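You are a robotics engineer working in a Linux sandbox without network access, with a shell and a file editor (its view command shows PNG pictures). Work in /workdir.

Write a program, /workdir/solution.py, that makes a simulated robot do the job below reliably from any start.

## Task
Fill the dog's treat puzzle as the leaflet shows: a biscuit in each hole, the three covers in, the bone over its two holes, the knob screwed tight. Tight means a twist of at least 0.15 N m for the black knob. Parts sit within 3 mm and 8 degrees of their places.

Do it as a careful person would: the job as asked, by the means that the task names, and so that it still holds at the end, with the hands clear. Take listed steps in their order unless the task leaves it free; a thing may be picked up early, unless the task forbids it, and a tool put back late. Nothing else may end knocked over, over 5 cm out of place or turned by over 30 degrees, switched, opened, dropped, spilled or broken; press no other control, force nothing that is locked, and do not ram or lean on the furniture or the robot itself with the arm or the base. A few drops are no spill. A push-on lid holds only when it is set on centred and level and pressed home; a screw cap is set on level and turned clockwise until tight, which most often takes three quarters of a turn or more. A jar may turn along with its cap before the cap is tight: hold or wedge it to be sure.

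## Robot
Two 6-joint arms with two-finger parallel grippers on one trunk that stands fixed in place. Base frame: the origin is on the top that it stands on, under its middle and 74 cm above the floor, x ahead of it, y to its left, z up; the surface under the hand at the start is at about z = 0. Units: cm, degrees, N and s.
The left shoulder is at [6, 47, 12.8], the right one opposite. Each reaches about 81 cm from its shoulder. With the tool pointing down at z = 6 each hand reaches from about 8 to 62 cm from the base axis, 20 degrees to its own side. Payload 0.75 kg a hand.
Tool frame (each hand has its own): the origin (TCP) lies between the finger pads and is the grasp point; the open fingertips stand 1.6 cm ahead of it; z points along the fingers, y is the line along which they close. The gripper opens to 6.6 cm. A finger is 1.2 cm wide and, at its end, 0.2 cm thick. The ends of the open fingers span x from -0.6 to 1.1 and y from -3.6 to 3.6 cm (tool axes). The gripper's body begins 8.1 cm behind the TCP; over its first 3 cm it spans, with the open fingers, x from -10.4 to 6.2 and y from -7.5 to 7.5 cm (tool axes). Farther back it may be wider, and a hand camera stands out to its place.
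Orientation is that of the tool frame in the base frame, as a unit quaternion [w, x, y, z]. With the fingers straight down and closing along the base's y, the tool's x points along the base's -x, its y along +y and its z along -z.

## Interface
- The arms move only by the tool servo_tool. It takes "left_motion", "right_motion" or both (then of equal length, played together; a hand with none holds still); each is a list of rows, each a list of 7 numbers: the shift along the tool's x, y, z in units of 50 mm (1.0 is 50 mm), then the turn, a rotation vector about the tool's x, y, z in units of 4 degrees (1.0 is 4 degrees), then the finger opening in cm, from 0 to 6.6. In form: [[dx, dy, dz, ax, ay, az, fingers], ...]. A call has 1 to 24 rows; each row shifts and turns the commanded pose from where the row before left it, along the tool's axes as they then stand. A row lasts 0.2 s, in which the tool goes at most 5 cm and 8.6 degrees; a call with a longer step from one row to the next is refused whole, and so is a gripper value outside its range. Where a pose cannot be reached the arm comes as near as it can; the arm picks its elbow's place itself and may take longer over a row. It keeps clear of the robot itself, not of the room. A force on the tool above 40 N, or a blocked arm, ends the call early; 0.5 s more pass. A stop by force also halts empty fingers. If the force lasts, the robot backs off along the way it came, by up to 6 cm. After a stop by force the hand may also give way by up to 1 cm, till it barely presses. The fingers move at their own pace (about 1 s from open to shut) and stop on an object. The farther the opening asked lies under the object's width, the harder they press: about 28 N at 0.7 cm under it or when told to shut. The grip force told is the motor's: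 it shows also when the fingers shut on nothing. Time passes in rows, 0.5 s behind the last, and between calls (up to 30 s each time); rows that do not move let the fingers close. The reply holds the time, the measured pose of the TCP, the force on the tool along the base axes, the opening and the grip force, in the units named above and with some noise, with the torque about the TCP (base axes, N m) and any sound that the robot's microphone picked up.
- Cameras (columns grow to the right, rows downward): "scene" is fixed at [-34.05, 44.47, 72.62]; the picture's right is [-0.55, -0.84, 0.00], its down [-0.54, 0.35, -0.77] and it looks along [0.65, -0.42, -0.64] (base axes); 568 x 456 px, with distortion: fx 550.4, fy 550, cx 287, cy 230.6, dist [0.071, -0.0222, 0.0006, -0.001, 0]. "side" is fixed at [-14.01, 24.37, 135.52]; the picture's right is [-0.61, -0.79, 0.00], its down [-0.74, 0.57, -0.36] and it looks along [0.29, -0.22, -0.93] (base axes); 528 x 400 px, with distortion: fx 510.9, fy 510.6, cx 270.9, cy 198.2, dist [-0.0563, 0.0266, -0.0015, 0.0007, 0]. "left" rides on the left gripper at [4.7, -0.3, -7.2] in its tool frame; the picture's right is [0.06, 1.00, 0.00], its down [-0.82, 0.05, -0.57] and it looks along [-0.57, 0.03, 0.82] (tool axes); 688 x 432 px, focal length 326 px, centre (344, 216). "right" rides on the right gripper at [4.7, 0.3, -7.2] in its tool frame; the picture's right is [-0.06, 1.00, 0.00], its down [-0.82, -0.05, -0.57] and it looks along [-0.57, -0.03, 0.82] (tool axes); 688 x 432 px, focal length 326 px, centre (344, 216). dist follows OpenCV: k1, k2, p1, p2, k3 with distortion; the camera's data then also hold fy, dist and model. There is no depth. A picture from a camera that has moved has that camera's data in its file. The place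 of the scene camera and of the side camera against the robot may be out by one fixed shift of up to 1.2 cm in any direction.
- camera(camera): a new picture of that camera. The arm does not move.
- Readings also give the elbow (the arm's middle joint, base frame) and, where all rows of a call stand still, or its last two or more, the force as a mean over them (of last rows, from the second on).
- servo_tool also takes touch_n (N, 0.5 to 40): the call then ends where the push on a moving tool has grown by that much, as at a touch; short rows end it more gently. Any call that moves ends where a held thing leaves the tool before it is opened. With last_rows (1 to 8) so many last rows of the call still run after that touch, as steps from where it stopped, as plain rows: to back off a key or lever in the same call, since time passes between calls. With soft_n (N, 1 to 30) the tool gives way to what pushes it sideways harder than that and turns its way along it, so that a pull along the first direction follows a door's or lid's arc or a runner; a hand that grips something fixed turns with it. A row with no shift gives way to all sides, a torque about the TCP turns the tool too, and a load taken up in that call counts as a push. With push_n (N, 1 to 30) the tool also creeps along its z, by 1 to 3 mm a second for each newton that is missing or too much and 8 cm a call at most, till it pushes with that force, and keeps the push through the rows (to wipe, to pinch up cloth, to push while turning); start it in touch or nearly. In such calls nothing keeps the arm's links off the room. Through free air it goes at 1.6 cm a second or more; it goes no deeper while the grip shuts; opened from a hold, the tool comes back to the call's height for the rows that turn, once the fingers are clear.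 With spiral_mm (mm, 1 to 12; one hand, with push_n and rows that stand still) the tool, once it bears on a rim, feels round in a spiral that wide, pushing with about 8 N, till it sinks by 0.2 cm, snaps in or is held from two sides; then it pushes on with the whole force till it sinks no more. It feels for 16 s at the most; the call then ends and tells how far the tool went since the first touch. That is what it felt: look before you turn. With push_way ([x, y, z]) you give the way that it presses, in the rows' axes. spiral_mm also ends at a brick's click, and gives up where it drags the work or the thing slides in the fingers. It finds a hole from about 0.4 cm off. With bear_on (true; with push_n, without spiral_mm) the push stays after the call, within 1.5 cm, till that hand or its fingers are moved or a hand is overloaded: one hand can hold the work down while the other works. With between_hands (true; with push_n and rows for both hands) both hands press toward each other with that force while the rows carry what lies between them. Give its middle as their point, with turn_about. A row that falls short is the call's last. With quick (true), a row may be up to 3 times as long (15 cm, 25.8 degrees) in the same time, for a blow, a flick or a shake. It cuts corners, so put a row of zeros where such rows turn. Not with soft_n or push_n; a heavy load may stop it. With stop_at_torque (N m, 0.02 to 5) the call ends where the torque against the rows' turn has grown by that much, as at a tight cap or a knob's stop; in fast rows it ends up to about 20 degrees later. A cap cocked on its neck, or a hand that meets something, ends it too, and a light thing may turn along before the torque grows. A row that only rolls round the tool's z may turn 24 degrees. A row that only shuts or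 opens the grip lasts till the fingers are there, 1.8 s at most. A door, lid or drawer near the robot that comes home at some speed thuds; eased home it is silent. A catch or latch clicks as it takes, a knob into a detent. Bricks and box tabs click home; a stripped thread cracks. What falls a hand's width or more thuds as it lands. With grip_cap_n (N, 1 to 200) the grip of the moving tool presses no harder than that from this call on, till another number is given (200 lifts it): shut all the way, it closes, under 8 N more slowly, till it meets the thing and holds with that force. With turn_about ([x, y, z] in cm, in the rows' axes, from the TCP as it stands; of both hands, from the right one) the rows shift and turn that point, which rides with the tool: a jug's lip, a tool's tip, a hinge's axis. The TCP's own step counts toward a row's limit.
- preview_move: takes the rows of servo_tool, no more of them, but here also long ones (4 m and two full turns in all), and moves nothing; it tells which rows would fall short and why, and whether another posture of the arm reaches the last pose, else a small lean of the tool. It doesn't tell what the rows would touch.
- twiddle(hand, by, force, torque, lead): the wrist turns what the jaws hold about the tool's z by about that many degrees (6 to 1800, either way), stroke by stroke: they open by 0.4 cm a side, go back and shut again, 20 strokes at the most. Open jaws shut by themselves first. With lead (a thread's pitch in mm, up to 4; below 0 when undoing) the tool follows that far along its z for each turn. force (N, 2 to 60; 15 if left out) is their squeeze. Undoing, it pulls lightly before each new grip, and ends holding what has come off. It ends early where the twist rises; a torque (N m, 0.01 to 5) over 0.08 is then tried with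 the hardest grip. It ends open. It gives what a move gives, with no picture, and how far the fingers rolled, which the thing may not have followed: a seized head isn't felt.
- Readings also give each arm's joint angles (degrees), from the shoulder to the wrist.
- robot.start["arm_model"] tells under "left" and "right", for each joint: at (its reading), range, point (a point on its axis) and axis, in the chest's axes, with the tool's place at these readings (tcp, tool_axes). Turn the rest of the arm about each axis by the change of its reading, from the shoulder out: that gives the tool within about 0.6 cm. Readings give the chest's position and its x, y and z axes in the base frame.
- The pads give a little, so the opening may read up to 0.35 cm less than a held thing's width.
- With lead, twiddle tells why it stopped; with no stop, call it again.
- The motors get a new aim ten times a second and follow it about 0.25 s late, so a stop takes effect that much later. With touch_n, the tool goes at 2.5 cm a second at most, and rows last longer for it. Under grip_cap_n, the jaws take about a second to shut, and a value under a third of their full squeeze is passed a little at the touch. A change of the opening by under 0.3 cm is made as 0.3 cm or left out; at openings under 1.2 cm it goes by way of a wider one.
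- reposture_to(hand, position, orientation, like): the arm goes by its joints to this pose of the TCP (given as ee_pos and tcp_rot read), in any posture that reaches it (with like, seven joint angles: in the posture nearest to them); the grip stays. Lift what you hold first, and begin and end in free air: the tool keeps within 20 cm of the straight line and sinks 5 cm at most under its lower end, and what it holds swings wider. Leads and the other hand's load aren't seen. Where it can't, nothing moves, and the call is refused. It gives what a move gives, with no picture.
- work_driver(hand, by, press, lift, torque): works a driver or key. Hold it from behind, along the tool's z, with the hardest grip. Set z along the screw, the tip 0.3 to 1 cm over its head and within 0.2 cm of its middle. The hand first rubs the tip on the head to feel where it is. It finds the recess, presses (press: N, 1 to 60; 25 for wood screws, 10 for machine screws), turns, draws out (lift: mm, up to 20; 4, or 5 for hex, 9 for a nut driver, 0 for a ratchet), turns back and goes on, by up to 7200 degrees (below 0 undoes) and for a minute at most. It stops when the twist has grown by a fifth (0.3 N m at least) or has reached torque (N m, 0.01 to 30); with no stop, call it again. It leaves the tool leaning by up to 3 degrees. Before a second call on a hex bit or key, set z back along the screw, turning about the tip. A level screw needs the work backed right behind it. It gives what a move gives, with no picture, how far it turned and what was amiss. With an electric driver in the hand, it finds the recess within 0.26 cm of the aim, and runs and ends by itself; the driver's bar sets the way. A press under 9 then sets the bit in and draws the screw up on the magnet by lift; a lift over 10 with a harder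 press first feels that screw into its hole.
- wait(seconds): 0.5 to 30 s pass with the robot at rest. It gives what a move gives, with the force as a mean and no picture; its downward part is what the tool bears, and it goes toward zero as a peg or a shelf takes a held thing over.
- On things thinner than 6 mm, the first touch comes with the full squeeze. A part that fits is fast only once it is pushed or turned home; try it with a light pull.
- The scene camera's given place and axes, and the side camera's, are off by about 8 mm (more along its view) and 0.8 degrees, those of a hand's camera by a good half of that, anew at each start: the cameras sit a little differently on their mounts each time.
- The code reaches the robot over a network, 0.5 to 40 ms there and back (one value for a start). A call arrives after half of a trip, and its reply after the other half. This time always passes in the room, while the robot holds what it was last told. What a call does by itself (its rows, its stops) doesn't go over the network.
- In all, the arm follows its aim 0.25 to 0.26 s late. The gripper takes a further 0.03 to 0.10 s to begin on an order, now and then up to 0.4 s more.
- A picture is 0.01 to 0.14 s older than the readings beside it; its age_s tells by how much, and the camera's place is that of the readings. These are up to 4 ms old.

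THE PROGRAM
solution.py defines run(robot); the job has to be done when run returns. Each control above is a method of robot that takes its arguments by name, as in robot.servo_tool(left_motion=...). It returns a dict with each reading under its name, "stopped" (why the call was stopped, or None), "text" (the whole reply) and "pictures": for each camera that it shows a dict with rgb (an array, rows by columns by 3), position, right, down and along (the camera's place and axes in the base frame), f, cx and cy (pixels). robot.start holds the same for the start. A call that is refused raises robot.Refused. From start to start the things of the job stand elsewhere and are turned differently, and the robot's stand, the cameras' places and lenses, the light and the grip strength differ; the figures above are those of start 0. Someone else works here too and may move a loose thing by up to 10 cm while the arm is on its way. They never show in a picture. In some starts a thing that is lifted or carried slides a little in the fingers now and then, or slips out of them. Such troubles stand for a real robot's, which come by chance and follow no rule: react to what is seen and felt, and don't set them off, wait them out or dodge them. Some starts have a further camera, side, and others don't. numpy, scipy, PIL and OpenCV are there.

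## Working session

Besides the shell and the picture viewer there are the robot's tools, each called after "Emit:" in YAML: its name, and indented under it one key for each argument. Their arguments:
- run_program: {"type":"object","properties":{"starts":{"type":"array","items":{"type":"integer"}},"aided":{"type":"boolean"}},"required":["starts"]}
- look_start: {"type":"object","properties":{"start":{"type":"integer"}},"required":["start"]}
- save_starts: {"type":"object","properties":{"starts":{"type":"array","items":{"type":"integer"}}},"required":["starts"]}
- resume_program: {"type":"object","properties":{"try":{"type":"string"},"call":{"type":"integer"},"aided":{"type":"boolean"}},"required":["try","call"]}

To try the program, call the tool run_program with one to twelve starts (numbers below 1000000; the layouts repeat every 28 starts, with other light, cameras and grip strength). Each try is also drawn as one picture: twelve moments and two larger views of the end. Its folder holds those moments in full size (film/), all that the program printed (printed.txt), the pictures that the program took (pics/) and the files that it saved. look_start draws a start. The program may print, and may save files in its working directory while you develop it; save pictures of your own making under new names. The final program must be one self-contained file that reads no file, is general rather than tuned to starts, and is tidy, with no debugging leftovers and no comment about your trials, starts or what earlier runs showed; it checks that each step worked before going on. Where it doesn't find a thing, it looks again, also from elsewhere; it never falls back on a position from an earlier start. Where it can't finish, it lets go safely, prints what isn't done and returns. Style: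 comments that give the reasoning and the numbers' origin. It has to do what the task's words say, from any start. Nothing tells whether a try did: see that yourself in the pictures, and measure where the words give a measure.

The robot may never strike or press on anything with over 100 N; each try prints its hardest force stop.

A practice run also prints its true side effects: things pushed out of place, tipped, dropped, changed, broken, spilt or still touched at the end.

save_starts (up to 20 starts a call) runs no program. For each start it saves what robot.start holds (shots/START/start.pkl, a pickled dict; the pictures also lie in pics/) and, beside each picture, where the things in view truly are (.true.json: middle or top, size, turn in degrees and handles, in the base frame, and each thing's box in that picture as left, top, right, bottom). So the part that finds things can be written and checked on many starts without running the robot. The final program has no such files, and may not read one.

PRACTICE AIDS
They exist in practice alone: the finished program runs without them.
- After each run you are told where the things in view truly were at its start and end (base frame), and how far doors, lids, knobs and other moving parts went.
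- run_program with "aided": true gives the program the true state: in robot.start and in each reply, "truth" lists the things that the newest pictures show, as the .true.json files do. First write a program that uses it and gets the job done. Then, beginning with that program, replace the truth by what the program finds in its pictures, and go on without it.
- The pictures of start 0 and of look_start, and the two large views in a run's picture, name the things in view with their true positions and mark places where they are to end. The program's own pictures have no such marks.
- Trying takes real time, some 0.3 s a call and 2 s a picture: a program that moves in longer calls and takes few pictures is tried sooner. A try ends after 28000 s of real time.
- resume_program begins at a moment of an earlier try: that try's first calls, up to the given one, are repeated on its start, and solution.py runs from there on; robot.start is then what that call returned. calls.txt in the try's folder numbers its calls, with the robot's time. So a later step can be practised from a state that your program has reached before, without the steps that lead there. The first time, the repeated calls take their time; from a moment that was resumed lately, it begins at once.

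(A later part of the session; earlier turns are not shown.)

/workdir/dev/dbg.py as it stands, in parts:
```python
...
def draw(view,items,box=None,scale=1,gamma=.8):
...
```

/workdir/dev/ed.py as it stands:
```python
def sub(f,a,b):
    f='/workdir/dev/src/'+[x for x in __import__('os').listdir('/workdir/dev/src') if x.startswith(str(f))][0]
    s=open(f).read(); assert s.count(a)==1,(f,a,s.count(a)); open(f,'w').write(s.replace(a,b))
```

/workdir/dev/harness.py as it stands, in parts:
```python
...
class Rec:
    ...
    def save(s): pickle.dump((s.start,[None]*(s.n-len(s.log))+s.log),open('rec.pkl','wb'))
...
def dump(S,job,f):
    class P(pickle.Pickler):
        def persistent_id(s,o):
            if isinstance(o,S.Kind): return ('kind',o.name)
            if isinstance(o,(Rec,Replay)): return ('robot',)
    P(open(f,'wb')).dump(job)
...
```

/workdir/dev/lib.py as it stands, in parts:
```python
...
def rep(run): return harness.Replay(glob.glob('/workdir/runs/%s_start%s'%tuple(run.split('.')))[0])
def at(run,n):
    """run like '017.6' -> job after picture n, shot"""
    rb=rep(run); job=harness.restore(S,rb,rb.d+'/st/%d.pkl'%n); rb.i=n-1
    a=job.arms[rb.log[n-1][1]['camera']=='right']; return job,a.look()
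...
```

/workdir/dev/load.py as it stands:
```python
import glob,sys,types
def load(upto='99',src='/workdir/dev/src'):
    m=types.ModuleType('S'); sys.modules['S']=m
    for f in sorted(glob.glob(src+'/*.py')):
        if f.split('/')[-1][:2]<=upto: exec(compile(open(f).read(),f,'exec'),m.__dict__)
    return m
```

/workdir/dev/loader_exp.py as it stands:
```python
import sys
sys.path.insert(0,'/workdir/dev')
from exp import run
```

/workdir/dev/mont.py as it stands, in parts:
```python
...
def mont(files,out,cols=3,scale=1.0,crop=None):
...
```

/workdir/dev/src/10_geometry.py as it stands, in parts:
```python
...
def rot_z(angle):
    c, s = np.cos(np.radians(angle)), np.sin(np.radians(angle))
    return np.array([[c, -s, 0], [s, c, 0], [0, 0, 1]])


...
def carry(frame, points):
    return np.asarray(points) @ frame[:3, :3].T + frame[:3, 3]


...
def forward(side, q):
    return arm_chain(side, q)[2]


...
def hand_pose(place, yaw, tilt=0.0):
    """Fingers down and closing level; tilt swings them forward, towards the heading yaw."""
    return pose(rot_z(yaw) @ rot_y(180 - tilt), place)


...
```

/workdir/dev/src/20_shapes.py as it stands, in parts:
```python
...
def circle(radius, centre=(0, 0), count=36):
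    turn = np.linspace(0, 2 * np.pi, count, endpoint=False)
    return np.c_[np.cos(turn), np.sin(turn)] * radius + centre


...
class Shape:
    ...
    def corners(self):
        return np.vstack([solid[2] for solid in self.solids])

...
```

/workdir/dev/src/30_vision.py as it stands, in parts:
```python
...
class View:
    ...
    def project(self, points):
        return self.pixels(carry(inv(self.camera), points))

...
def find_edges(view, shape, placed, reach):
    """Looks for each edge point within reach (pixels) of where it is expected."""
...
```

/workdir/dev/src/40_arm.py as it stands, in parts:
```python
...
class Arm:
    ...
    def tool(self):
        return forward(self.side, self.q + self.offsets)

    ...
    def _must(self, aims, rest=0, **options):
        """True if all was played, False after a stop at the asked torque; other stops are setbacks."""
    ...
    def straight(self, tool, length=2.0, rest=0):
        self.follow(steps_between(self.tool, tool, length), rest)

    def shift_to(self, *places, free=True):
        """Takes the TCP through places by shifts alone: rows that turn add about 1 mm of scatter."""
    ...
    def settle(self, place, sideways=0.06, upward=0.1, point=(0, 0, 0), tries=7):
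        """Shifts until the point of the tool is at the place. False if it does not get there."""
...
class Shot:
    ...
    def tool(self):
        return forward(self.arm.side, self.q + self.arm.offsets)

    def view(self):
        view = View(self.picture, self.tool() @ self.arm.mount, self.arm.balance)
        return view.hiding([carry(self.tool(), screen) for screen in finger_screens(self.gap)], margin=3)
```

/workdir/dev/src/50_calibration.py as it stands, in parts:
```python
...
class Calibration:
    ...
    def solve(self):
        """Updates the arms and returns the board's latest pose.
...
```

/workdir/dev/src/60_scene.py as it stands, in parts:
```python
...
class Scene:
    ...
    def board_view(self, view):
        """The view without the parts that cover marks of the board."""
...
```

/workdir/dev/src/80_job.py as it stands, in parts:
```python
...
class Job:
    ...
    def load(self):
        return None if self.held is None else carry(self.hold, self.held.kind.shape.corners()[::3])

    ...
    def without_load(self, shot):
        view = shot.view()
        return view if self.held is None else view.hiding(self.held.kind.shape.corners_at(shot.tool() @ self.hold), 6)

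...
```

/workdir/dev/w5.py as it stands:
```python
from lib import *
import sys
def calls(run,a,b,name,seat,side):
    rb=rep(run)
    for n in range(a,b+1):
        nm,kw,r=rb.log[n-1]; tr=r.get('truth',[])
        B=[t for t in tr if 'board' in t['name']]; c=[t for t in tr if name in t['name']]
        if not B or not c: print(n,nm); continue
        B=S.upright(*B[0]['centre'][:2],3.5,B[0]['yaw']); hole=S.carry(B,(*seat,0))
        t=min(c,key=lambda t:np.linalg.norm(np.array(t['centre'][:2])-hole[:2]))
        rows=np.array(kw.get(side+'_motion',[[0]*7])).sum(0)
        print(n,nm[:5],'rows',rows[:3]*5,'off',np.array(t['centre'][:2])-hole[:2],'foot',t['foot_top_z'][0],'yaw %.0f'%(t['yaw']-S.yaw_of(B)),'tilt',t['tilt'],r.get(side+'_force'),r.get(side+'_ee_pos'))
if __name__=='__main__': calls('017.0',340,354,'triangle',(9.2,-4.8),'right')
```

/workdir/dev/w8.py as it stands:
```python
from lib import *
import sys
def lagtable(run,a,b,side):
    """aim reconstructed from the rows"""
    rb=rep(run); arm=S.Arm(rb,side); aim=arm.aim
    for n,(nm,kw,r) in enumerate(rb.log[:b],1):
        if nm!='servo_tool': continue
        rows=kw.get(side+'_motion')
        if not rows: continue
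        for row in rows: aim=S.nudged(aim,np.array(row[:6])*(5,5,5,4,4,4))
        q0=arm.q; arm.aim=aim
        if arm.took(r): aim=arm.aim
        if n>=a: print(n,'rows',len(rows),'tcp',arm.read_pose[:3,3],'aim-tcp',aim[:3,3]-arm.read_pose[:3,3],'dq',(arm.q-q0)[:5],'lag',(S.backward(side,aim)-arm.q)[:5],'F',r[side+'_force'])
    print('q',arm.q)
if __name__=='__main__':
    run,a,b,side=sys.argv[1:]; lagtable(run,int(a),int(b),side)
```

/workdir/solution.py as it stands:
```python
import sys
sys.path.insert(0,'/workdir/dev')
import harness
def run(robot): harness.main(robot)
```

```bash
cd /workdir/dev; export OMP_NUM_THREADS=1; cat > w14.py <<'E'
import pickle,numpy as np
np.set_printoptions(precision=2,suppress=True,linewidth=200)
D=pickle.load(open('tau018.pkl','rb'))
# pairs of single-row pure-shift calls, close in time, in which a joint slid
for j in range(6):
  line=[]
  for lo,hi in ((20,45),(45,60),(60,90),(90,180)):
    opp,same=[],[]; last=None; prev=None
    for d in D:
        if prev is None or (d['run'],d['side'])!=(prev['run'],prev['side']) or abs(d['rows'][:,3:6]).max()>1e-6 or len(d['rows'])>2 : last=None; prev=d; continue
        dq=d['qj'][j]-prev['qj'][j]; prev=d
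        if len(d['rows'])>1: continue
        if abs(dq)>.15 and lo<=d['qj'][2]<hi and d['F'][2]<6:
            cur=(np.sign(dq),d['qa'][j]-d['qj'][j])
            if last: (same if cur[0]==last[0] else opp).append((cur[1]-last[1])*cur[0])
            last=cur
    line.append('n%d half %s same sd %.2f(n%d)'%(len(opp),np.percentile(opp,[20,50,80])/2 if opp else '',np.std(same) if same else 0,len(same)))
  print(j,' | '.join(line))
E
python w14.py
```

```text
0 n1 half [0.2 0.2 0.2] same sd 0.00(n0) | n0 half  same sd 0.00(n0) | n0 half  same sd 0.00(n0) | n10 half [0.3  0.32 0.34] same sd 0.09(n5)
1 n1 half [-0.01 -0.01 -0.01] same sd 0.59(n13) | n0 half  same sd 0.17(n7) | n0 half  same sd 0.12(n18) | n4 half [0.28 0.36 0.44] same sd 0.18(n35)
2 n28 half [0.23 0.43 0.54] same sd 0.40(n24) | n36 half [0.41 0.52 0.63] same sd 0.38(n33) | n26 half [0.44 0.48 0.57] same sd 0.13(n33) | n36 half [0.42 0.47 0.54] same sd 0.12(n42)
3 n0 half  same sd 0.00(n0) | n0 half  same sd 0.00(n0) | n0 half  same sd 0.00(n1) | n5 half [0.04 0.06 0.1 ] same sd 0.15(n6)
4 n22 half [0.01 0.07 0.12] same sd 0.22(n26) | n35 half [0.03 0.15 0.21] same sd 0.20(n29) | n23 half [0.08 0.12 0.2 ] same sd 0.11(n26) | n42 half [0.09 0.16 0.21] same sd 0.16(n35)
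5 n1 half [0.26 0.26 0.26] same sd 0.02(n2) | n2 half [0.21 0.22 0.22] same sd 0.06(n4) | n2 half [0.23 0.24 0.25] same sd 0.03(n3) | n8 half [0.17 0.23 0.3 ] same sd 0.21(n13)
```

```bash
cd /workdir/dev; export OMP_NUM_THREADS=1; cat > w15.py <<'E'
import pickle,numpy as np
np.set_printoptions(precision=2,suppress=True,linewidth=200)
D=pickle.load(open('tau018.pkl','rb'))
for lo,hi in ((20,45),(45,60),(60,90)):
    rows=[]
    for a,b,c in zip(D,D[1:],D[2:]):
        if len({(d['run'],d['side']) for d in (a,b,c)})>1 or len(b['rows'])>1 or len(c['rows'])>1 or not lo<=c['qj'][2]<hi or max(b['F'][2],c['F'][2])>6: continue
        d1,d2=b['qj']-a['qj'],c['qj']-b['qj']
        if min(abs(d1[2]),abs(d2[2]))<.15: continue
        l1,l2=b['qa']-b['qj'],c['qa']-c['qj']
        rows.append([l2[2]-l1[2],np.sign(d2[2])-np.sign(d1[2]),l2[1]-l1[1],d2[2]-d1[2],l2[0]-l1[0]])
    X=np.array(rows); 
    for cols in ([1],[1,2],[1,3],[1,2,3]):
        c=np.linalg.lstsq(X[:,cols],X[:,0],rcond=None)[0]; print(lo,len(X),cols,c,'sd %.2f'%np.std(X[:,0]-X[:,cols]@c))
E
python w15.py; grep -A4 "^#18[0-9] \|^#19[0-9] \|^#21[0-2] " ../runs/018_start6/out.txt | grep "settle\|lower\|hold" | cut -c1-150| head -14; python w8.py 018.6 183 191 left | cut -c1-170
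```

```text
20 42 [1] [0.42] sd 0.37
20 42 [1, 2] [ 0.15 -0.47] sd 0.34
20 42 [1, 3] [0.38 0.04] sd 0.37
20 42 [1, 2, 3] [ 0.15 -0.48 -0.  ] sd 0.34
45 58 [1] [0.52] sd 0.33
45 58 [1, 2] [ 0.47 -0.11] sd 0.33
45 58 [1, 3] [0.5  0.02] sd 0.33
45 58 [1, 2, 3] [ 0.46 -0.09  0.01] sd 0.33
60 48 [1] [0.5] sd 0.18
60 48 [1, 2] [0.58 0.2 ] sd 0.17
60 48 [1, 3] [ 0.51 -0.01] sd 0.18
60 48 [1, 2, 3] [0.57 0.2  0.  ] sd 0.17
#181     settle [26.59 14.27  4.18] 0.10 0.20 [ 0.36 -0.02  3.49] -> True 1 calls miss [0.03 0.09 0.01]
#182     measure_hold _ -> None hold [ 0.38 -0.02  3.46] axis [  0.56   0.   -57.3 ] at [26.65 14.23 4.25|30.0 0.3] [([26.5, 14.5, 5.9], 27.0, 1)]
#185     settle [26.62 14.25  3.73] 0.06 0.12 [ 0.38 -0.02  3.46] -> True 3 calls miss [-0.01 -0.   -0.02]
#190     lower L [26.62 14.25  2.68] -> False 5 calls miss [ 0.2  -0.12 -0.31]
#191    settle [26.62 14.25  4.53] 0.50 0.40 [ 0.38 -0.02  3.46] -> True 1 calls miss [ 0.09 -0.03 -0.28]
#194     measure_hold _ -> None hold [ 0.02 -0.06  3.43] axis [  9.73   0.94 -56.46] at [26.87 13.95 8.67|29.0 9.2] [([26.6, 14.4, 10.4], 26.0, 9)]
#198     settle [26.6  14.29  4.21] 0.10 0.20 [ 0.02 -0.06  3.43] -> True 3 calls miss [0.05 0.05 0.13]
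#199     measure_hold _ -> None hold [ 0.05 -0.07  3.38] axis [  9.69   1.03 -56.46] at [26.61 14.32 4.19|29.4 0.6] [([26.5, 14.5, 5.8], 27.0, 1)]
#207     settle [26.61 14.28  3.74] 0.06 0.12 [ 0.05 -0.07  3.38] -> True 8 calls miss [-0.02 -0.01  0.02]
#212     lower L [26.61 14.28  2.69] -> False 5 calls miss [ 0.26 -0.09 -0.21]
#213    settle [26.61 14.28  4.54] 0.50 0.40 [ 0.05 -0.07  3.38] -> True 1 calls miss [ 0.05 -0.12 -0.03]
#216     measure_hold _ -> None hold [-0.22 -0.01  3.25] axis [ 16.99  -0.25 -54.72] at [27.08 14.17 8.87|29.1 7.8] [([26.8, 14.5, 10.5], 28.0, 8)]
183 rows 1 tcp [27.32 14.29  7.07] aim-tcp [-0.03  0.4  -0.38] dq [ 0.35  0.37  0.32 -0.05 -0.6 ] lag [ 0.34  0.27  0.43 -0.15  0.19] F [0.4, -2.5, 3.8]
184 rows 1 tcp [27.34 14.28  7.  ] aim-tcp [-0.19 -0.25  0.03] dq [ 0.    0.58 -0.69  0.01  0.93] lag [-0.34  0.21 -0.39 -0.21  0.29] F [-5.3, 7.6, -0.5]
185 rows 1 tcp [27.25 14.17  7.02] aim-tcp [-0.21 -0.24  0.01] dq [-0.2   0.06 -0.13 -0.    0.08] lag [-0.35  0.2  -0.33 -0.21  0.23] F [-4.7, 7.4, -0.7]
186 rows 2 tcp [27.16 13.99  6.71] aim-tcp [-0.38  0.35 -0.67] dq [-0.23 -0.04  0.71  0.01 -1.49] lag [-0.13  0.31  0.99 -0.16 -0.37] F [1.1, -0.3, 7.8]
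187 rows 2 tcp [27.07 14.13  6.49] aim-tcp [-0.04  0.42 -0.76] dq [-0.03  0.01  0.47  0.05 -0.31] lag [ 0.36  0.49  0.92 -0.18 -0.66] F [0.6, -1.6, 9.8]
188 rows 1 tcp [27.08 14.17  6.44] aim-tcp [-0.06  0.37 -0.86] dq [ 0.04 -0.    0.11  0.   -0.11] lag [ 0.3   0.65  0.91 -0.17 -0.82] F [-0.8, 0.5, 12.0]
189 rows 10 tcp [27.04 14.25  6.29] aim-tcp [-0.26  0.04  0.06] dq [-0.05  0.51 -0.41  0.11  0.8 ] lag [-0.13 -0.41  0.47 -0.35 -0.19] F [3.9, -5.6, -0.7]
190 rows 10 tcp [27.03 14.26  6.26] aim-tcp [-0.24 -0.04  0.01] dq [-0.05  0.04  0.01  0.1   0.02] lag [-0.13 -0.26  0.36 -0.45 -0.28] F [1.3, -2.3, 1.4]
191 rows 3 tcp [27.21 14.14  8.07] aim-tcp [ 0.13 -0.16  0.72] dq [ 0.12 -0.7  -2.8  -0.08  4.31] lag [ 0.27 -0.82 -0.35 -0.47  0.14] F [-0.4, -0.5, -4.7]
q [-58.9   13.58 101.22   3.67  68.02  -5.89]
```

```bash
cd /workdir/dev; export OMP_NUM_THREADS=1; cat > e2.py <<'E'
from ed import sub
sub(10,'''def backward(side, tool):''','''def point_rates(side, q, point=(0, 0, 0)):
    """How far a point of the tool goes for a degree of each joint (3 x 6)."""
    here = carry(forward(side, q), point)
    return np.array([carry(forward(side, q + change), point) - here for change in 0.01 * np.eye(6)]).T / 0.01


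def backward(side, tool):''')
sub(40,'''        self.q = backward(self.side, self.read_pose)
        if self.q is None:  # fully stretched; the left arm's readings are mirrored
            sign = -1 if self.side == "left" else 1
            self.q = np.delete(reply[self.side + "_joint angles"], 2) * np.array([sign, 1, 1, sign, 1, sign])
''','''        # The joints are read to 0.1 degrees, the left arm's mirrored; the TCP's place to 0.1 mm.
        sign = -1 if self.side == "left" else 1
        q = np.delete(reply[self.side + "_joint angles"], 2) * np.array([sign, 1, 1, sign, 1, sign])
        rates = point_rates(self.side, q)
        miss = self.read_pose[:3, 3] - forward(self.side, q)[:3, 3]
        self.q = q + rates.T @ np.linalg.solve(rates @ rates.T + 0.04 * np.eye(3), miss)
        self.force = np.array(reply[self.side + "_force"])
''')
E
python e2.py; cat > exp.py <<'E'
import sys,pickle,numpy as np,harness
def run(robot):
    sys.stdout=open('out.txt','w',buffering=1)
    from load import load
    S=load(); rec=harness.Rec(robot); arms=[S.Arm(rec,s) for s in S.SHOULDER]; rng=np.random.default_rng(1); out=[]
    arm=arms[0]; P=np.array([0,0,3.5])
    arms[1].straight(S.hand_pose((36,-42,20),0))
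    def jmove(dq,centre):
        aimed=S.backward(arm.side,arm.aim); mv=abs(dq)>1e-9
        goal=np.where(mv,arm.q+dq+arm.middle+arm.PLAY*np.sign(dq),aimed)
        if centre: goal=np.where(~mv&(arm.PLAY>.2),arm.q+arm.middle+.5*(aimed-arm.q-arm.middle),goal)
        arm._must([S.forward(arm.side,goal)])
    def jsettle(place,joints,centre):
        for k in range(10):
            e=place-S.carry(arm.tool,P)
            if np.linalg.norm(e[:2])<.05 and abs(e[2])<.15: return k
            J=S.point_rates(arm.side,arm.q,P)[:,joints]; d=np.linalg.solve(J,e); dq=np.zeros(6); dq[joints]=np.where(abs(d)*np.linalg.norm(J,axis=0)>np.where(np.array(joints)==1,.12,.03),d,0); jmove(dq,centre)
        return 10
    for r in (38,52,58):
        p=S.SHOULDER['left']*(1,1,0)+S.rot_z(-25)@(r,0,13); arm.straight(S.hand_pose(p+(0,0,3),-25)); place=p-P
        for X,Y in (('shift','shift'),('shift','j1'),('main','j1'),('wrist','j1')):
            for k in range(7):
                arm.straight(S.hand_pose(p+np.r_[rng.normal(0,.1,2),1.2],-25)); arm.straight(S.hand_pose(p+np.r_[rng.normal(0,.1,2),0],-25)); n=rec.n
                if X=='shift': arm.settle(place,.05,.15,P,10)
                else: jsettle(place,[0,1,2] if X=='main' else [3,1,4],True)
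                n=rec.n-n; a=S.carry(arm.tool,P); q=arm.q
                if Y=='shift': want=a-.6*S.UP; arm.shift_to(arm.tool[:3,3]-.6*S.UP)
                else:
                    J=S.point_rates(arm.side,arm.q,P)[:,1]; dq=np.zeros(6); dq[1]=-.6/J[2]; want=a+J*dq[1]; jmove(dq,True)
                e=S.rot_z(25)@(S.carry(arm.tool,P)-want); out.append((r,X,Y,n,S.rot_z(25)@(a-place),e,arm.q-q,arm.q))
    pickle.dump(out,open('res.pkl','wb')); rec.save()
E
cp loader_exp.py ../solution.py
```

```text
(no output)
```

Emit:
run_program:
  starts: [0,6]

```text
start 0: the program crashed; ended at 276 s after 368 calls; force stops 0; side effects: none; picture: runs/019_start0/film.png
truly, at the start (base frame, cm): treat puzzle board middle [32.6, 2.9, 3.2], turned -102.0 degrees; round dog biscuit middle [52.0, 29.5, 0.8], turned -111.0 degrees; round dog biscuit middle [13.4, 14.2, 0.8], turned -65.0 degrees; round dog biscuit middle [18.0, 32.0, 0.8], turned 168.0 degrees; round dog biscuit middle [44.4, 29.8, 0.8], turned 33.0 degrees; round dog biscuit middle [10.6, 27.5, 0.8], turned -10.0 degrees; round cover middle [43.7, -20.1, 1.7], turned 164.0 degrees; square cover middle [17.7, -19.0, 1.7], turned -106.0 degrees; triangle cover middle [27.4, -31.3, 1.7], turned 42.0 degrees; wooden bone middle [31.6, 25.9, 0.8], turned 176.0 degrees; black knob middle [12.5, 2.5, 1.1], turned 104.0 degrees; leaflet middle [61.4, -9.7, 13.3], turned -81.0 degrees
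truly, at the end (base frame, cm): treat puzzle board middle [32.6, 2.9, 3.2], turned -102.0 degrees; round dog biscuit middle [52.0, 29.5, 0.8], turned -111.0 degrees; round dog biscuit middle [13.4, 14.2, 0.8], turned -65.0 degrees; round dog biscuit middle [18.0, 32.0, 0.8], turned 168.0 degrees; round dog biscuit middle [44.4, 29.8, 0.8], turned 33.0 degrees; round dog biscuit middle [10.6, 27.5, 0.8], turned -10.0 degrees; round cover middle [43.7, -20.1, 1.7], turned 164.0 degrees; square cover middle [17.7, -19.0, 1.7], turned -106.0 degrees; triangle cover middle [27.4, -31.3, 1.7], turned 42.0 degrees; wooden bone middle [31.6, 25.9, 0.8], turned 176.0 degrees; black knob middle [12.5, 2.5, 1.1], turned 104.0 degrees; leaflet middle [61.4, -9.7, 13.3], turned -81.0 degrees
Traceback (most recent call last):
  File "/workdir/dev/exp.py", line 20, in run
    p=S.SHOULDER['left']*(1,1,0)+S.rot_z(-25)@(r,0,13); arm.straight(S.hand_pose(p+(0,0,3),-25)); place=p-P
                                                        ~~~~~~~~~~~~^^^^^^^^^^^^^^^^^^^^^^^^^^^^
  File "/workdir/dev/src/40_arm.py", line 138, in straight
    self.follow(steps_between(self.tool, tool, length), rest)
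    ~~~~~~~~~~~^^^^^^^^^^^^^^^^^^^^^^^^^^^^^^^^^^^^^^^^^^^^^^
  File "/workdir/dev/src/40_arm.py", line 132, in follow
    raise Setback(f"a pose is out of the {self.side} arm's reach")
S.Setback: a pose is out of the left arm's reach

start 6: the program crashed; ended at 293 s after 391 calls; force stops 0; side effects: none; picture: runs/019_start6/film.png
truly, at the start (base frame, cm): treat puzzle board middle [30.6, 5.3, 3.2], turned -90.0 degrees; round dog biscuit middle [20.9, 23.0, 0.8], turned -57.0 degrees; round dog biscuit middle [29.0, 41.8, 0.8], turned 65.0 degrees; round dog biscuit middle [9.0, 10.9, 0.8], turned 151.0 degrees; round dog biscuit middle [45.4, 11.2, 0.8], turned -49.0 degrees; round dog biscuit middle [14.4, 11.9, 0.8], turned -121.0 degrees; round cover middle [16.2, -5.9, 1.7], turned -3.0 degrees; square cover middle [12.5, -29.7, 1.7], turned -144.0 degrees; triangle cover middle [3.9, -18.9, 1.7], turned -75.0 degrees; wooden bone middle [42.4, 37.1, 0.8], turned -111.0 degrees; black knob middle [42.5, -16.6, 1.1], turned -118.0 degrees; leaflet middle [62.1, -3.5, 13.3], turned -81.0 degrees
truly, at the end (base frame, cm): treat puzzle board middle [30.6, 5.3, 3.2], turned -90.0 degrees; round dog biscuit middle [20.9, 23.0, 0.8], turned -57.0 degrees; round dog biscuit middle [29.0, 41.8, 0.8], turned 65.0 degrees; round dog biscuit middle [9.0, 10.9, 0.8], turned 151.0 degrees; round dog biscuit middle [45.4, 11.2, 0.8], turned -49.0 degrees; round dog biscuit middle [14.4, 11.9, 0.8], turned -121.0 degrees; round cover middle [16.2, -5.9, 1.7], turned -3.0 degrees; square cover middle [12.5, -29.7, 1.7], turned -144.0 degrees; triangle cover middle [3.9, -18.9, 1.7], turned -75.0 degrees; wooden bone middle [42.4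, 37.1, 0.8], turned -111.0 degrees; black knob middle [42.5, -16.6, 1.1], turned -118.0 degrees; leaflet middle [62.1, -3.5, 13.3], turned -81.0 degrees
Traceback (most recent call last):
  File "/workdir/dev/exp.py", line 20, in run
    p=S.SHOULDER['left']*(1,1,0)+S.rot_z(-25)@(r,0,13); arm.straight(S.hand_pose(p+(0,0,3),-25)); place=p-P
                                                        ~~~~~~~~~~~~^^^^^^^^^^^^^^^^^^^^^^^^^^^^
  File "/workdir/dev/src/40_arm.py", line 138, in straight
    self.follow(steps_between(self.tool, tool, length), rest)
    ~~~~~~~~~~~^^^^^^^^^^^^^^^^^^^^^^^^^^^^^^^^^^^^^^^^^^^^^^
  File "/workdir/dev/src/40_arm.py", line 132, in follow
    raise Setback(f"a pose is out of the {self.side} arm's reach")
S.Setback: a pose is out of the left arm's reach
```

```bash
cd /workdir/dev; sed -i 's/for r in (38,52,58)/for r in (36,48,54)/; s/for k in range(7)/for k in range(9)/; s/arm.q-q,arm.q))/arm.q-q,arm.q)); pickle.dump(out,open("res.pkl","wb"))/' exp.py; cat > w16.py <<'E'
import pickle,glob,sys,numpy as np
np.set_printoptions(precision=2,suppress=True,linewidth=200)
out=[o for f in glob.glob('/workdir/runs/%s_*/res.pkl'%sys.argv[1]) for o in pickle.load(open(f,'rb'))]
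for key in dict.fromkeys(o[:3] for o in out):
    X=[o for o in out if o[:3]==key]; e=np.array([o[5] for o in X]); s=np.array([o[4] for o in X])
    print(key,'q2 %.0f'%X[0][7][2],'calls',np.array([o[3] for o in X]),'settle rms',np.sqrt((s**2).mean(0)),'descent mean',e.mean(0),'sd',e.std(0),'dq sd',np.std([o[6] for o in X],0)[:5])
E
```

```text
(no output)
```

Emit:
run_program:
  starts: [6]
  aided: true

```text
start 6: the program ran to its end; ended at 611 s after 827 calls; force stops 0; side effects: none; picture: runs/020_start6/film.png
truly, at the start (base frame, cm): treat puzzle board middle [30.6, 5.3, 3.2], turned -90.0 degrees; round dog biscuit middle [20.9, 23.0, 0.8], turned -57.0 degrees; round dog biscuit middle [29.0, 41.8, 0.8], turned 65.0 degrees; round dog biscuit middle [9.0, 10.9, 0.8], turned 151.0 degrees; round dog biscuit middle [45.4, 11.2, 0.8], turned -49.0 degrees; round dog biscuit middle [14.4, 11.9, 0.8], turned -121.0 degrees; round cover middle [16.2, -5.9, 1.7], turned -3.0 degrees; square cover middle [12.5, -29.7, 1.7], turned -144.0 degrees; triangle cover middle [3.9, -18.9, 1.7], turned -75.0 degrees; wooden bone middle [42.4, 37.1, 0.8], turned -111.0 degrees; black knob middle [42.5, -16.6, 1.1], turned -118.0 degrees; leaflet middle [62.1, -3.5, 13.3], turned -81.0 degrees
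truly, at the end (base frame, cm): treat puzzle board middle [30.6, 5.3, 3.2], turned -90.0 degrees; round dog biscuit middle [20.9, 23.0, 0.8], turned -57.0 degrees; round dog biscuit middle [29.0, 41.8, 0.8], turned 65.0 degrees; round dog biscuit middle [9.0, 10.9, 0.8], turned 151.0 degrees; round dog biscuit middle [45.4, 11.2, 0.8], turned -49.0 degrees; round dog biscuit middle [14.4, 11.9, 0.8], turned -121.0 degrees; round cover middle [16.2, -5.9, 1.7], turned -3.0 degrees; square cover middle [12.5, -29.7, 1.7], turned -144.0 degrees; triangle cover middle [3.9, -18.9, 1.7], turned -75.0 degrees; wooden bone middle [42.4, 37.1, 0.8], turned -111.0 degrees; black knob middle [42.5, -16.6, 1.1], turned -118.0 degrees; leaflet middle [62.1, -3.5, 13.3], turned -81.0 degrees
```

```bash
cd /workdir/dev; python w16.py 020
```

```text
(36, 'shift', 'shift') q2 107 calls [3 3 1 0 3 2 3 1 2] settle rms [0.02 0.03 0.06] descent mean [ 0.05 -0.02  0.06] sd [0.1  0.04 0.08] dq sd [0.06 0.13 0.19 0.02 0.21]
(36, 'shift', 'j1') q2 106 calls [0 3 5 5 2 5 5 3 6] settle rms [0.02 0.03 0.05] descent mean [-0.02  0.01  0.01] sd [0.09 0.05 0.12] dq sd [0.08 0.23 0.15 0.04 0.27]
(36, 'main', 'j1') q2 105 calls [3 7 1 2 2 1 6 5 2] settle rms [0.02 0.02 0.07] descent mean [ 0.03 -0.   -0.08] sd [0.07 0.05 0.12] dq sd [0.09 0.17 0.04 0.06 0.15]
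(36, 'wrist', 'j1') q2 105 calls [ 6 10  8 10  3  6  4  8 10] settle rms [0.03 0.05 0.09] descent mean [ 0.01  0.02 -0.11] sd [0.08 0.06 0.08] dq sd [0.02 0.15 0.06 0.13 0.15]
(48, 'shift', 'shift') q2 73 calls [5 3 2 1 0 2 3 3 0] settle rms [0.02 0.01 0.06] descent mean [ 0.01 -0.   -0.01] sd [0.07 0.03 0.07] dq sd [0.03 0.1  0.23 0.01 0.24]
(48, 'shift', 'j1') q2 73 calls [1 7 3 4 3 3 4 9 8] settle rms [0.03 0.03 0.04] descent mean [-0.04 -0.01  0.02] sd [0.09 0.04 0.24] dq sd [0.04 0.32 0.11 0.09 0.25]
(48, 'main', 'j1') q2 72 calls [ 7  6  3  7  1  9  5 10 10] settle rms [0.02 0.03 0.09] descent mean [0.01 0.01 0.06] sd [0.16 0.02 0.16] dq sd [0.02 0.15 0.1  0.06 0.32]
(48, 'wrist', 'j1') q2 72 calls [2 3 4 0 2 4 5 2 1] settle rms [0.02 0.03 0.07] descent mean [ 0.01 -0.02  0.13] sd [0.09 0.05 0.23] dq sd [0.03 0.28 0.13 0.11 0.26]
(54, 'shift', 'shift') q2 50 calls [ 6  3  1 10 10  2  7  7  2] settle rms [0.03 0.04 0.14] descent mean [0.02 0.01 0.01] sd [0.09 0.03 0.22] dq sd [0.03 0.03 0.42 0.01 0.21]
(54, 'shift', 'j1') q2 47 calls [ 7  4  0  6  2  4  3  1 10] settle rms [0.03 0.02 0.07] descent mean [0.07 0.03 0.22] sd [0.12 0.06 0.21] dq sd [0.07 0.21 0.47 0.06 0.26]
(54, 'main', 'j1') q2 48 calls [10  7 10 10 10 10  5  0  7] settle rms [0.11 0.05 0.18] descent mean [ 0.04 -0.01  0.23] sd [0.15 0.04 0.17] dq sd [0.02 0.26 0.34 0.11 0.44]
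(54, 'wrist', 'j1') q2 47 calls [ 2  8  1 10 10  9 10  5  2] settle rms [0.06 0.06 0.05] descent mean [0.1  0.02 0.19] sd [0.12 0.05 0.25] dq sd [0.01 0.3  0.18 0.12 0.38]
```

```bash
cd /workdir/dev; export OMP_NUM_THREADS=1; python - <<'E' | cut -c1-170
from w5 import *
def log(run,a,b):
    for l in open(rep(run).d+'/out.txt'):
        if l.startswith('#') and a<=int(l.split()[0][1:])<=b and any(k in l for k in('settle','lower','hold','track')): print(' '.join(l.split()))
log('018.6',266,291); calls('018.6',270,275,'triangle',(9.2,-4.8+.475),'right');calls('018.6',287,291,'triangle',(9.2,-4.8+.475),'right')
log('018.9',286,314); calls('018.9',293,297,'square',(0,-4.2),'right'); calls('018.9',310,314,'square',(0,-4.2),'right')
E
```

```text
#266 measure_hold _ -> None hold [0.31 0.05 3.58] axis [ 0.63 -0.36 -57.3 ] at [25.95 -4.09 4.19|29.2 1.2] [([26.3, -3.8, 5.9], -91.0, 1)]
#266 track_board _ -> True [30.75 5.00 3.46|-90.7 0.2]
#271 settle [25.85 -4.14 3.68] 0.06 0.12 [0.31 0.05 3.58] -> True 5 calls miss [-0.02 0.03 -0.07]
#275 lower R [25.85 -4.14 2.63] -> False 4 calls miss [ 0.03 0.06 -0.63]
#276 settle [25.85 -4.14 4.48] 0.50 0.40 [0.31 0.05 3.58] -> True 1 calls miss [0.01 0.03 0.03]
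#279 measure_hold _ -> None hold [0.2 0.05 3.59] axis [ 3.17 -0.4 -57.21] at [26.06 -4.00 8.66|28.8 2.4] [([26.4, -3.9, 10.4], -91.0, 2)]
#279 track_board _ -> True [30.77 5.03 3.50|-90.7 0.1]
#283 settle [25.85 -4.1 4.22] 0.10 0.20 [0.2 0.05 3.59] -> True 3 calls miss [ 0.03 -0.02 0.01]
#284 measure_hold _ -> None hold [0.22 0.02 3.58] axis [ 2.77 0.14 -57.23] at [25.95 -4.10 4.26|29.2 0.7] [([26.3, -3.8, 6.0], -90.0, 0)]
#284 track_board _ -> True [30.79 5.00 3.54|-90.8 0.1]
#287 settle [25.87 -4.14 3.74] 0.06 0.12 [0.22 0.02 3.58] -> True 3 calls miss [-0.01 -0.04 -0. ]
#291 lower R [25.87 -4.14 2.69] -> False 4 calls miss [ 0.06 0.14 -0.46]
270 servo rows [ 0.01 -0.44  0.01] off [-0.08  0.1 ] foot 3.7 yaw -1 tilt 2 [-4.8, -7.1, -0.8] [25.73, -3.24, 7.14]
271 servo rows [ 0.36 -0.06 -0.13] off [0.12 0.1 ] foot 3.7 yaw -1 tilt 1 [2.2, 4.3, 0.8] [25.84, -3.29, 7.15]
272 servo rows [0.   0.37 1.06] off [0.12 0.1 ] foot 3.4 yaw -1 tilt 1 [2.5, 3.2, 7.9] [25.89, -3.24, 6.77]
273 servo rows [0.04 0.05 0.54] off [0.12 0.1 ] foot 3.3 yaw -1 tilt 1 [1.6, 1.4, 11.7] [25.86, -3.31, 6.74]
274 servo rows [-0.44 -0.01 -0.41] off [0.12 0.1 ] foot 3.3 yaw 0 tilt 0 [-3.1, -9.3, 8.3] [25.85, -3.29, 6.73]
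275 servo rows [-0.01 -0.02  0.  ] off [0.02 0.1 ] foot 3.3 yaw -1 tilt 0 [-5.8, -13.3, 5.8] [25.78, -3.33, 6.66]
287 servo rows [-0.2  -0.04 -0.21] off [0.02 0.1 ] foot 3.7 yaw 0 tilt 1 [-5.1, -11.3, -1.8] [25.8, -3.22, 7.12]
288 servo rows [0.36 0.02 0.76] off [0.12 0.2 ] foot 3.4 yaw 0 tilt 0 [1.2, 4.7, 5.1] [25.91, -3.17, 6.81]
289 servo rows [-0.01  0.42  0.47] off [0.02 0.1 ] foot 3.1 yaw -1 tilt 4 [2.4, 4.1, 10.4] [25.82, -3.31, 6.67]
290 servo rows [-0.41 -0.08 -0.17] off [ 0.02 -0.  ] foot 3.1 yaw -1 tilt 3 [-6.1, -13.5, 4.9] [25.76, -3.32, 6.58]
291 servo rows [-0.01 -0.01  0.09] off [ 0.02 -0.  ] foot 3.0 yaw -1 tilt 3 [-7.8, -16.4, 4.8] [25.74, -3.38, 6.52]
#288 settle [27.95 5.42 4.26] 0.10 0.20 [ 0.22 -0.2 3.61] -> True 2 calls miss [ 0.04 -0.08 0.01]
#289 measure_hold _ -> None hold [ 0.22 -0.2 3.61] axis [ -5.13 2.76 -57. ] at [27.89 5.44 4.22|5.5 0.3] [([27.8, 5.5, 6.0], 96.0, 4)]
#289 track_board _ -> True [32.15 5.78 3.55|-84.8 0.1]
#293 settle [27.96 5.4 3.76] 0.06 0.12 [ 0.22 -0.2 3.61] -> True 4 calls miss [-0.03 0.02 0.01]
#297 lower R [27.96 5.4 2.71] -> False 4 calls miss [ 0.02 -0.16 -0.37]
#298 settle [27.96 5.4 4.56] 0.50 0.40 [ 0.22 -0.2 3.61] -> True 1 calls miss [0.09 0.03 0.02]
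#301 measure_hold _ -> None hold [ 0.34 -0.15 3.48] axis [ -7.95 1.54 -56.72] at [27.98 5.30 8.97|8.4 3.0] [([28.0, 5.4, 10.7], 99.0, 7)]
#301 track_board _ -> True [32.16 5.78 3.52|-84.7 0.1]
#304 settle [27.98 5.39 4.22] 0.10 0.20 [ 0.34 -0.15 3.48] -> True 2 calls miss [ 0.01 -0.02 0.06]
#305 measure_hold _ -> None hold [ 0.31 -0.15 3.18] axis [ -4.84 1.83 -57.07] at [27.93 5.34 4.46|5.9 3.8] [([27.8, 5.4, 5.9], 96.0, 4)]
#305 track_board _ -> True [32.16 5.80 3.55|-84.8 0.1]
#308 settle [27.98 5.43 4.25] 0.10 0.20 [ 0.31 -0.15 3.18] -> True 2 calls miss [-0.01 -0.05 -0.02]
#309 measure_hold _ -> None hold [ 0.33 -0.16 3.08] axis [ -4.3 2.14 -57.1 ] at [27.94 5.41 4.35|4.9 0.5] [([27.9, 5.6, 5.7], 95.0, 8)]
#309 track_board _ -> True [32.16 5.81 3.53|-84.8 0.1]
#310 settle [27.98 5.43 3.74] 0.06 0.12 [ 0.33 -0.16 3.08] -> True 1 calls miss [-0.05 -0.01 0.03]
#314 lower R [27.98 5.43 2.69] -> False 4 calls miss [-0.02 0.04 -0.4 ]
293 servo rows [ 0.03  0.07 -0.01] off [-0.12 -0.23] foot 3.6 yaw 181 tilt 4 [6.1, 11.9, -1.0] [27.8, 5.68, 7.18]
294 servo rows [ 0.12 -0.02  0.87] off [-0.22 -0.23] foot 3.2 yaw 181 tilt 4 [6.0, 14.8, 1.6] [27.76, 5.71, 6.73]
295 servo rows [ 0.14 -0.07  0.75] off [-0.12 -0.13] foot 3.0 yaw 182 tilt 6 [6.2, 11.3, 4.4] [27.8, 5.78, 6.61]
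296 servo rows [-0.16  0.08  0.46] off [-0.22 -0.13] foot 2.9 yaw 183 tilt 8 [-5.3, -13.1, -0.1] [27.76, 5.81, 6.5]
297 servo rows [ 0.04 -0.01  0.11] off [-0.22 -0.13] foot 2.9 yaw 184 tilt 7 [-5.5, -14.0, 2.5] [27.71, 5.8, 6.52]
310 servo rows [ 0.28 -0.15  0.43] off [-0.02 -0.03] foot 2.9 yaw 180 tilt 8 [2.4, 7.8, 2.2] [27.93, 5.92, 6.63]
311 servo rows [0.34 0.4  0.69] off [ 0.08 -0.03] foot 2.7 yaw 180 tilt 7 [5.5, 10.9, 5.7] [28.09, 5.92, 6.31]
312 servo rows [ 0.12 -0.07  0.64] off [ 0.18 -0.03] foot 2.7 yaw 180 tilt 7 [4.3, 7.2, 9.9] [28.09, 5.91, 6.28]
313 servo rows [-0.07  0.07 -0.5 ] off [ 0.08 -0.13] foot 2.7 yaw 181 tilt 4 [4.6, 9.0, 4.6] [27.98, 5.89, 6.14]
314 servo rows [-0.15  0.09  0.64] off [-0.02 -0.13] foot 2.7 yaw 180 tilt 1 [-5.5, -14.8, 3.8] [27.89, 5.85, 6.01]
```

```bash
cd /workdir/dev; export OMP_NUM_THREADS=1; cat > w17.py <<'E'
from lib import *
import sys
ims=[]
for a in sys.argv[1:]:
  run=a.split(':')[0]
  for n in map(int,a.split(':')[1].split(',')):
    job,sh=at(run,n); v=sh.view(); P=sh.tool()@job.hold
    a=dbg.draw(v,[(job.held.kind.shape,P)],105,3.2); v2=job.scene.board_view(job.without_load(sh))
    c=np.round(v.project(S.carry(P,job.held.kind.shape.corners().mean(0)))); o=np.clip(c,105,np.array([688,432])-105).astype(int)-105
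    e=S.find_edges(v2,S.BOARD,job.scene.board,2)
    for p,h in zip(e['pixel'],e['hit']): cv2.circle(a,tuple(int(x) for x in np.round(((p-o+.5)*3.2-.5)*8)),10,(0,255,255) if h else (0,0,255),-1,cv2.LINE_AA,3)
    ims.append((a,'%s #%d'%(run,n)))
mont(ims,'/workdir/view/m1.png',2,1)
E
python w17.py 018.6:266 018.9:289
```

```text
(no output)
```

View /workdir/view/m1.png

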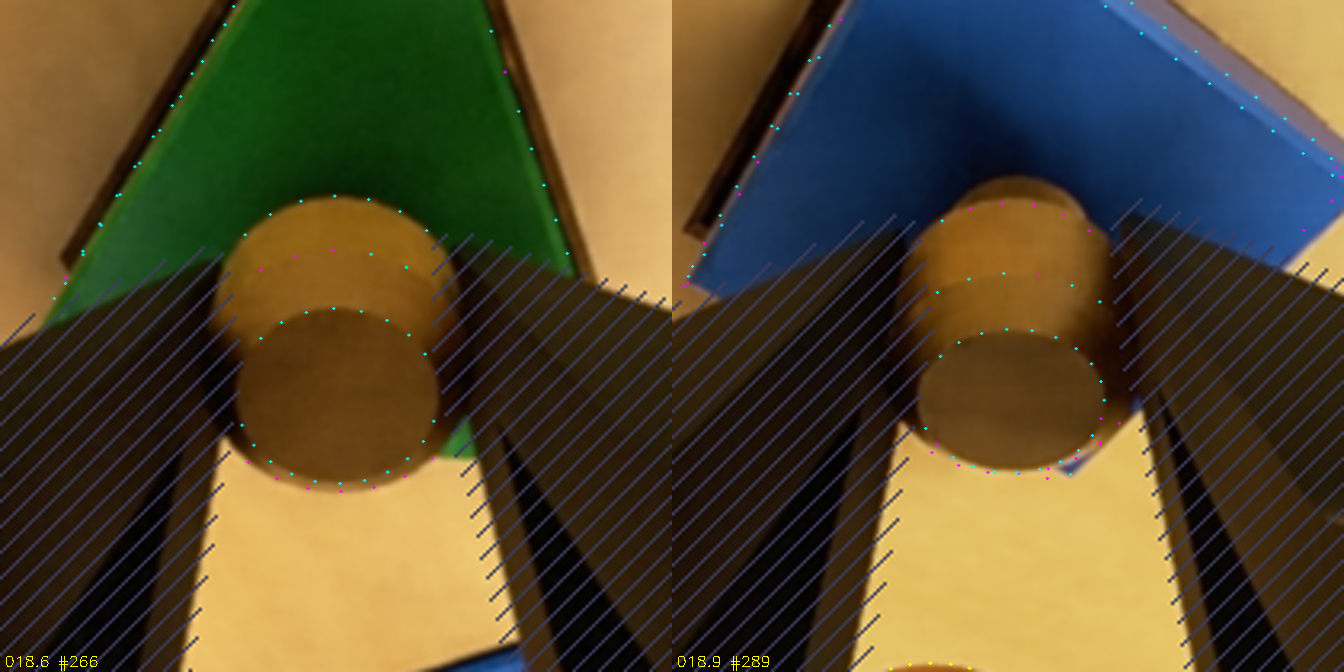

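```bash
cd /workdir/dev; export OMP_NUM_THREADS=1; grep -n "sight R [srt]" ../runs/018_start9/out.txt ../runs/018_start2/out.txt | cut -c1-110; cat > w18.py <<'E'
from lib import *
import sys
ims=[]
for run,n,name in [('018.9',int(sys.argv[1]),'square cover'),('018.9',int(sys.argv[2]),'round cover')]:
    job,sh=at(run,n); v=sh.view(); v.free[:]=1; t=[t for t in job.scene.loose if t.kind.name==name][0]
    ims.append((dbg.draw(v,[(t.kind.shape,t.pose)],85,4),'%s #%d'%(run,n)))
mont(ims,'/workdir/view/m1.png',2,1)
E
```

```text
../runs/018_start9/out.txt:158:#196    sight R round cover[43.05 -18.16 -0.19|-0.0 0.0] 2.00 -> None 
../runs/018_start9/out.txt:159:#198    sight R round cover[42.95 -17.93 -0.10|-0.0 0.0] 0.80 -> None 
../runs/018_start9/out.txt:199:#266    sight R square cover[32.72 -16.17 -0.13|25.4 0.0] 2.00 -> None 
../runs/018_start9/out.txt:200:#268    sight R square cover[32.54 -15.97 0.04|25.6 0.0] 0.80 -> None 
../runs/018_start9/out.txt:252:#336    sight R triangle cover[19.25 -33.19 -0.19|-17.8 0.0] 2.00 -> None 
../runs/018_start9/out.txt:253:#338    sight R triangle cover[19.32 -32.79 0.03|-18.2 0.0] 0.80 -> None 
../runs/018_start2/out.txt:139:#172    sight R round cover[44.06 -29.07 -0.16|0.0 0.0] 2.00 -> None 
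../runs/018_start2/out.txt:140:#174    sight R round cover[44.39 -28.42 0.18|0.0 0.0] 0.80 -> None 
../runs/018_start2/out.txt:160:#197    sight R square cover[28.69 -39.50 -0.08|-32.3 0.0] 2.00 -> None 
../runs/018_start2/out.txt:161:#199    sight R square cover[29.33 -39.11 0.04|-34.1 0.0] 0.80 -> None 
../runs/018_start2/out.txt:181:#223    sight R triangle cover[5.17 -18.14 -0.09|58.7 0.0] 2.00 -> None 
../runs/018_start2/out.txt:182:#225    sight R triangle cover[5.48 -18.38 -0.15|58.2 0.0] 0.80 -> None 
```

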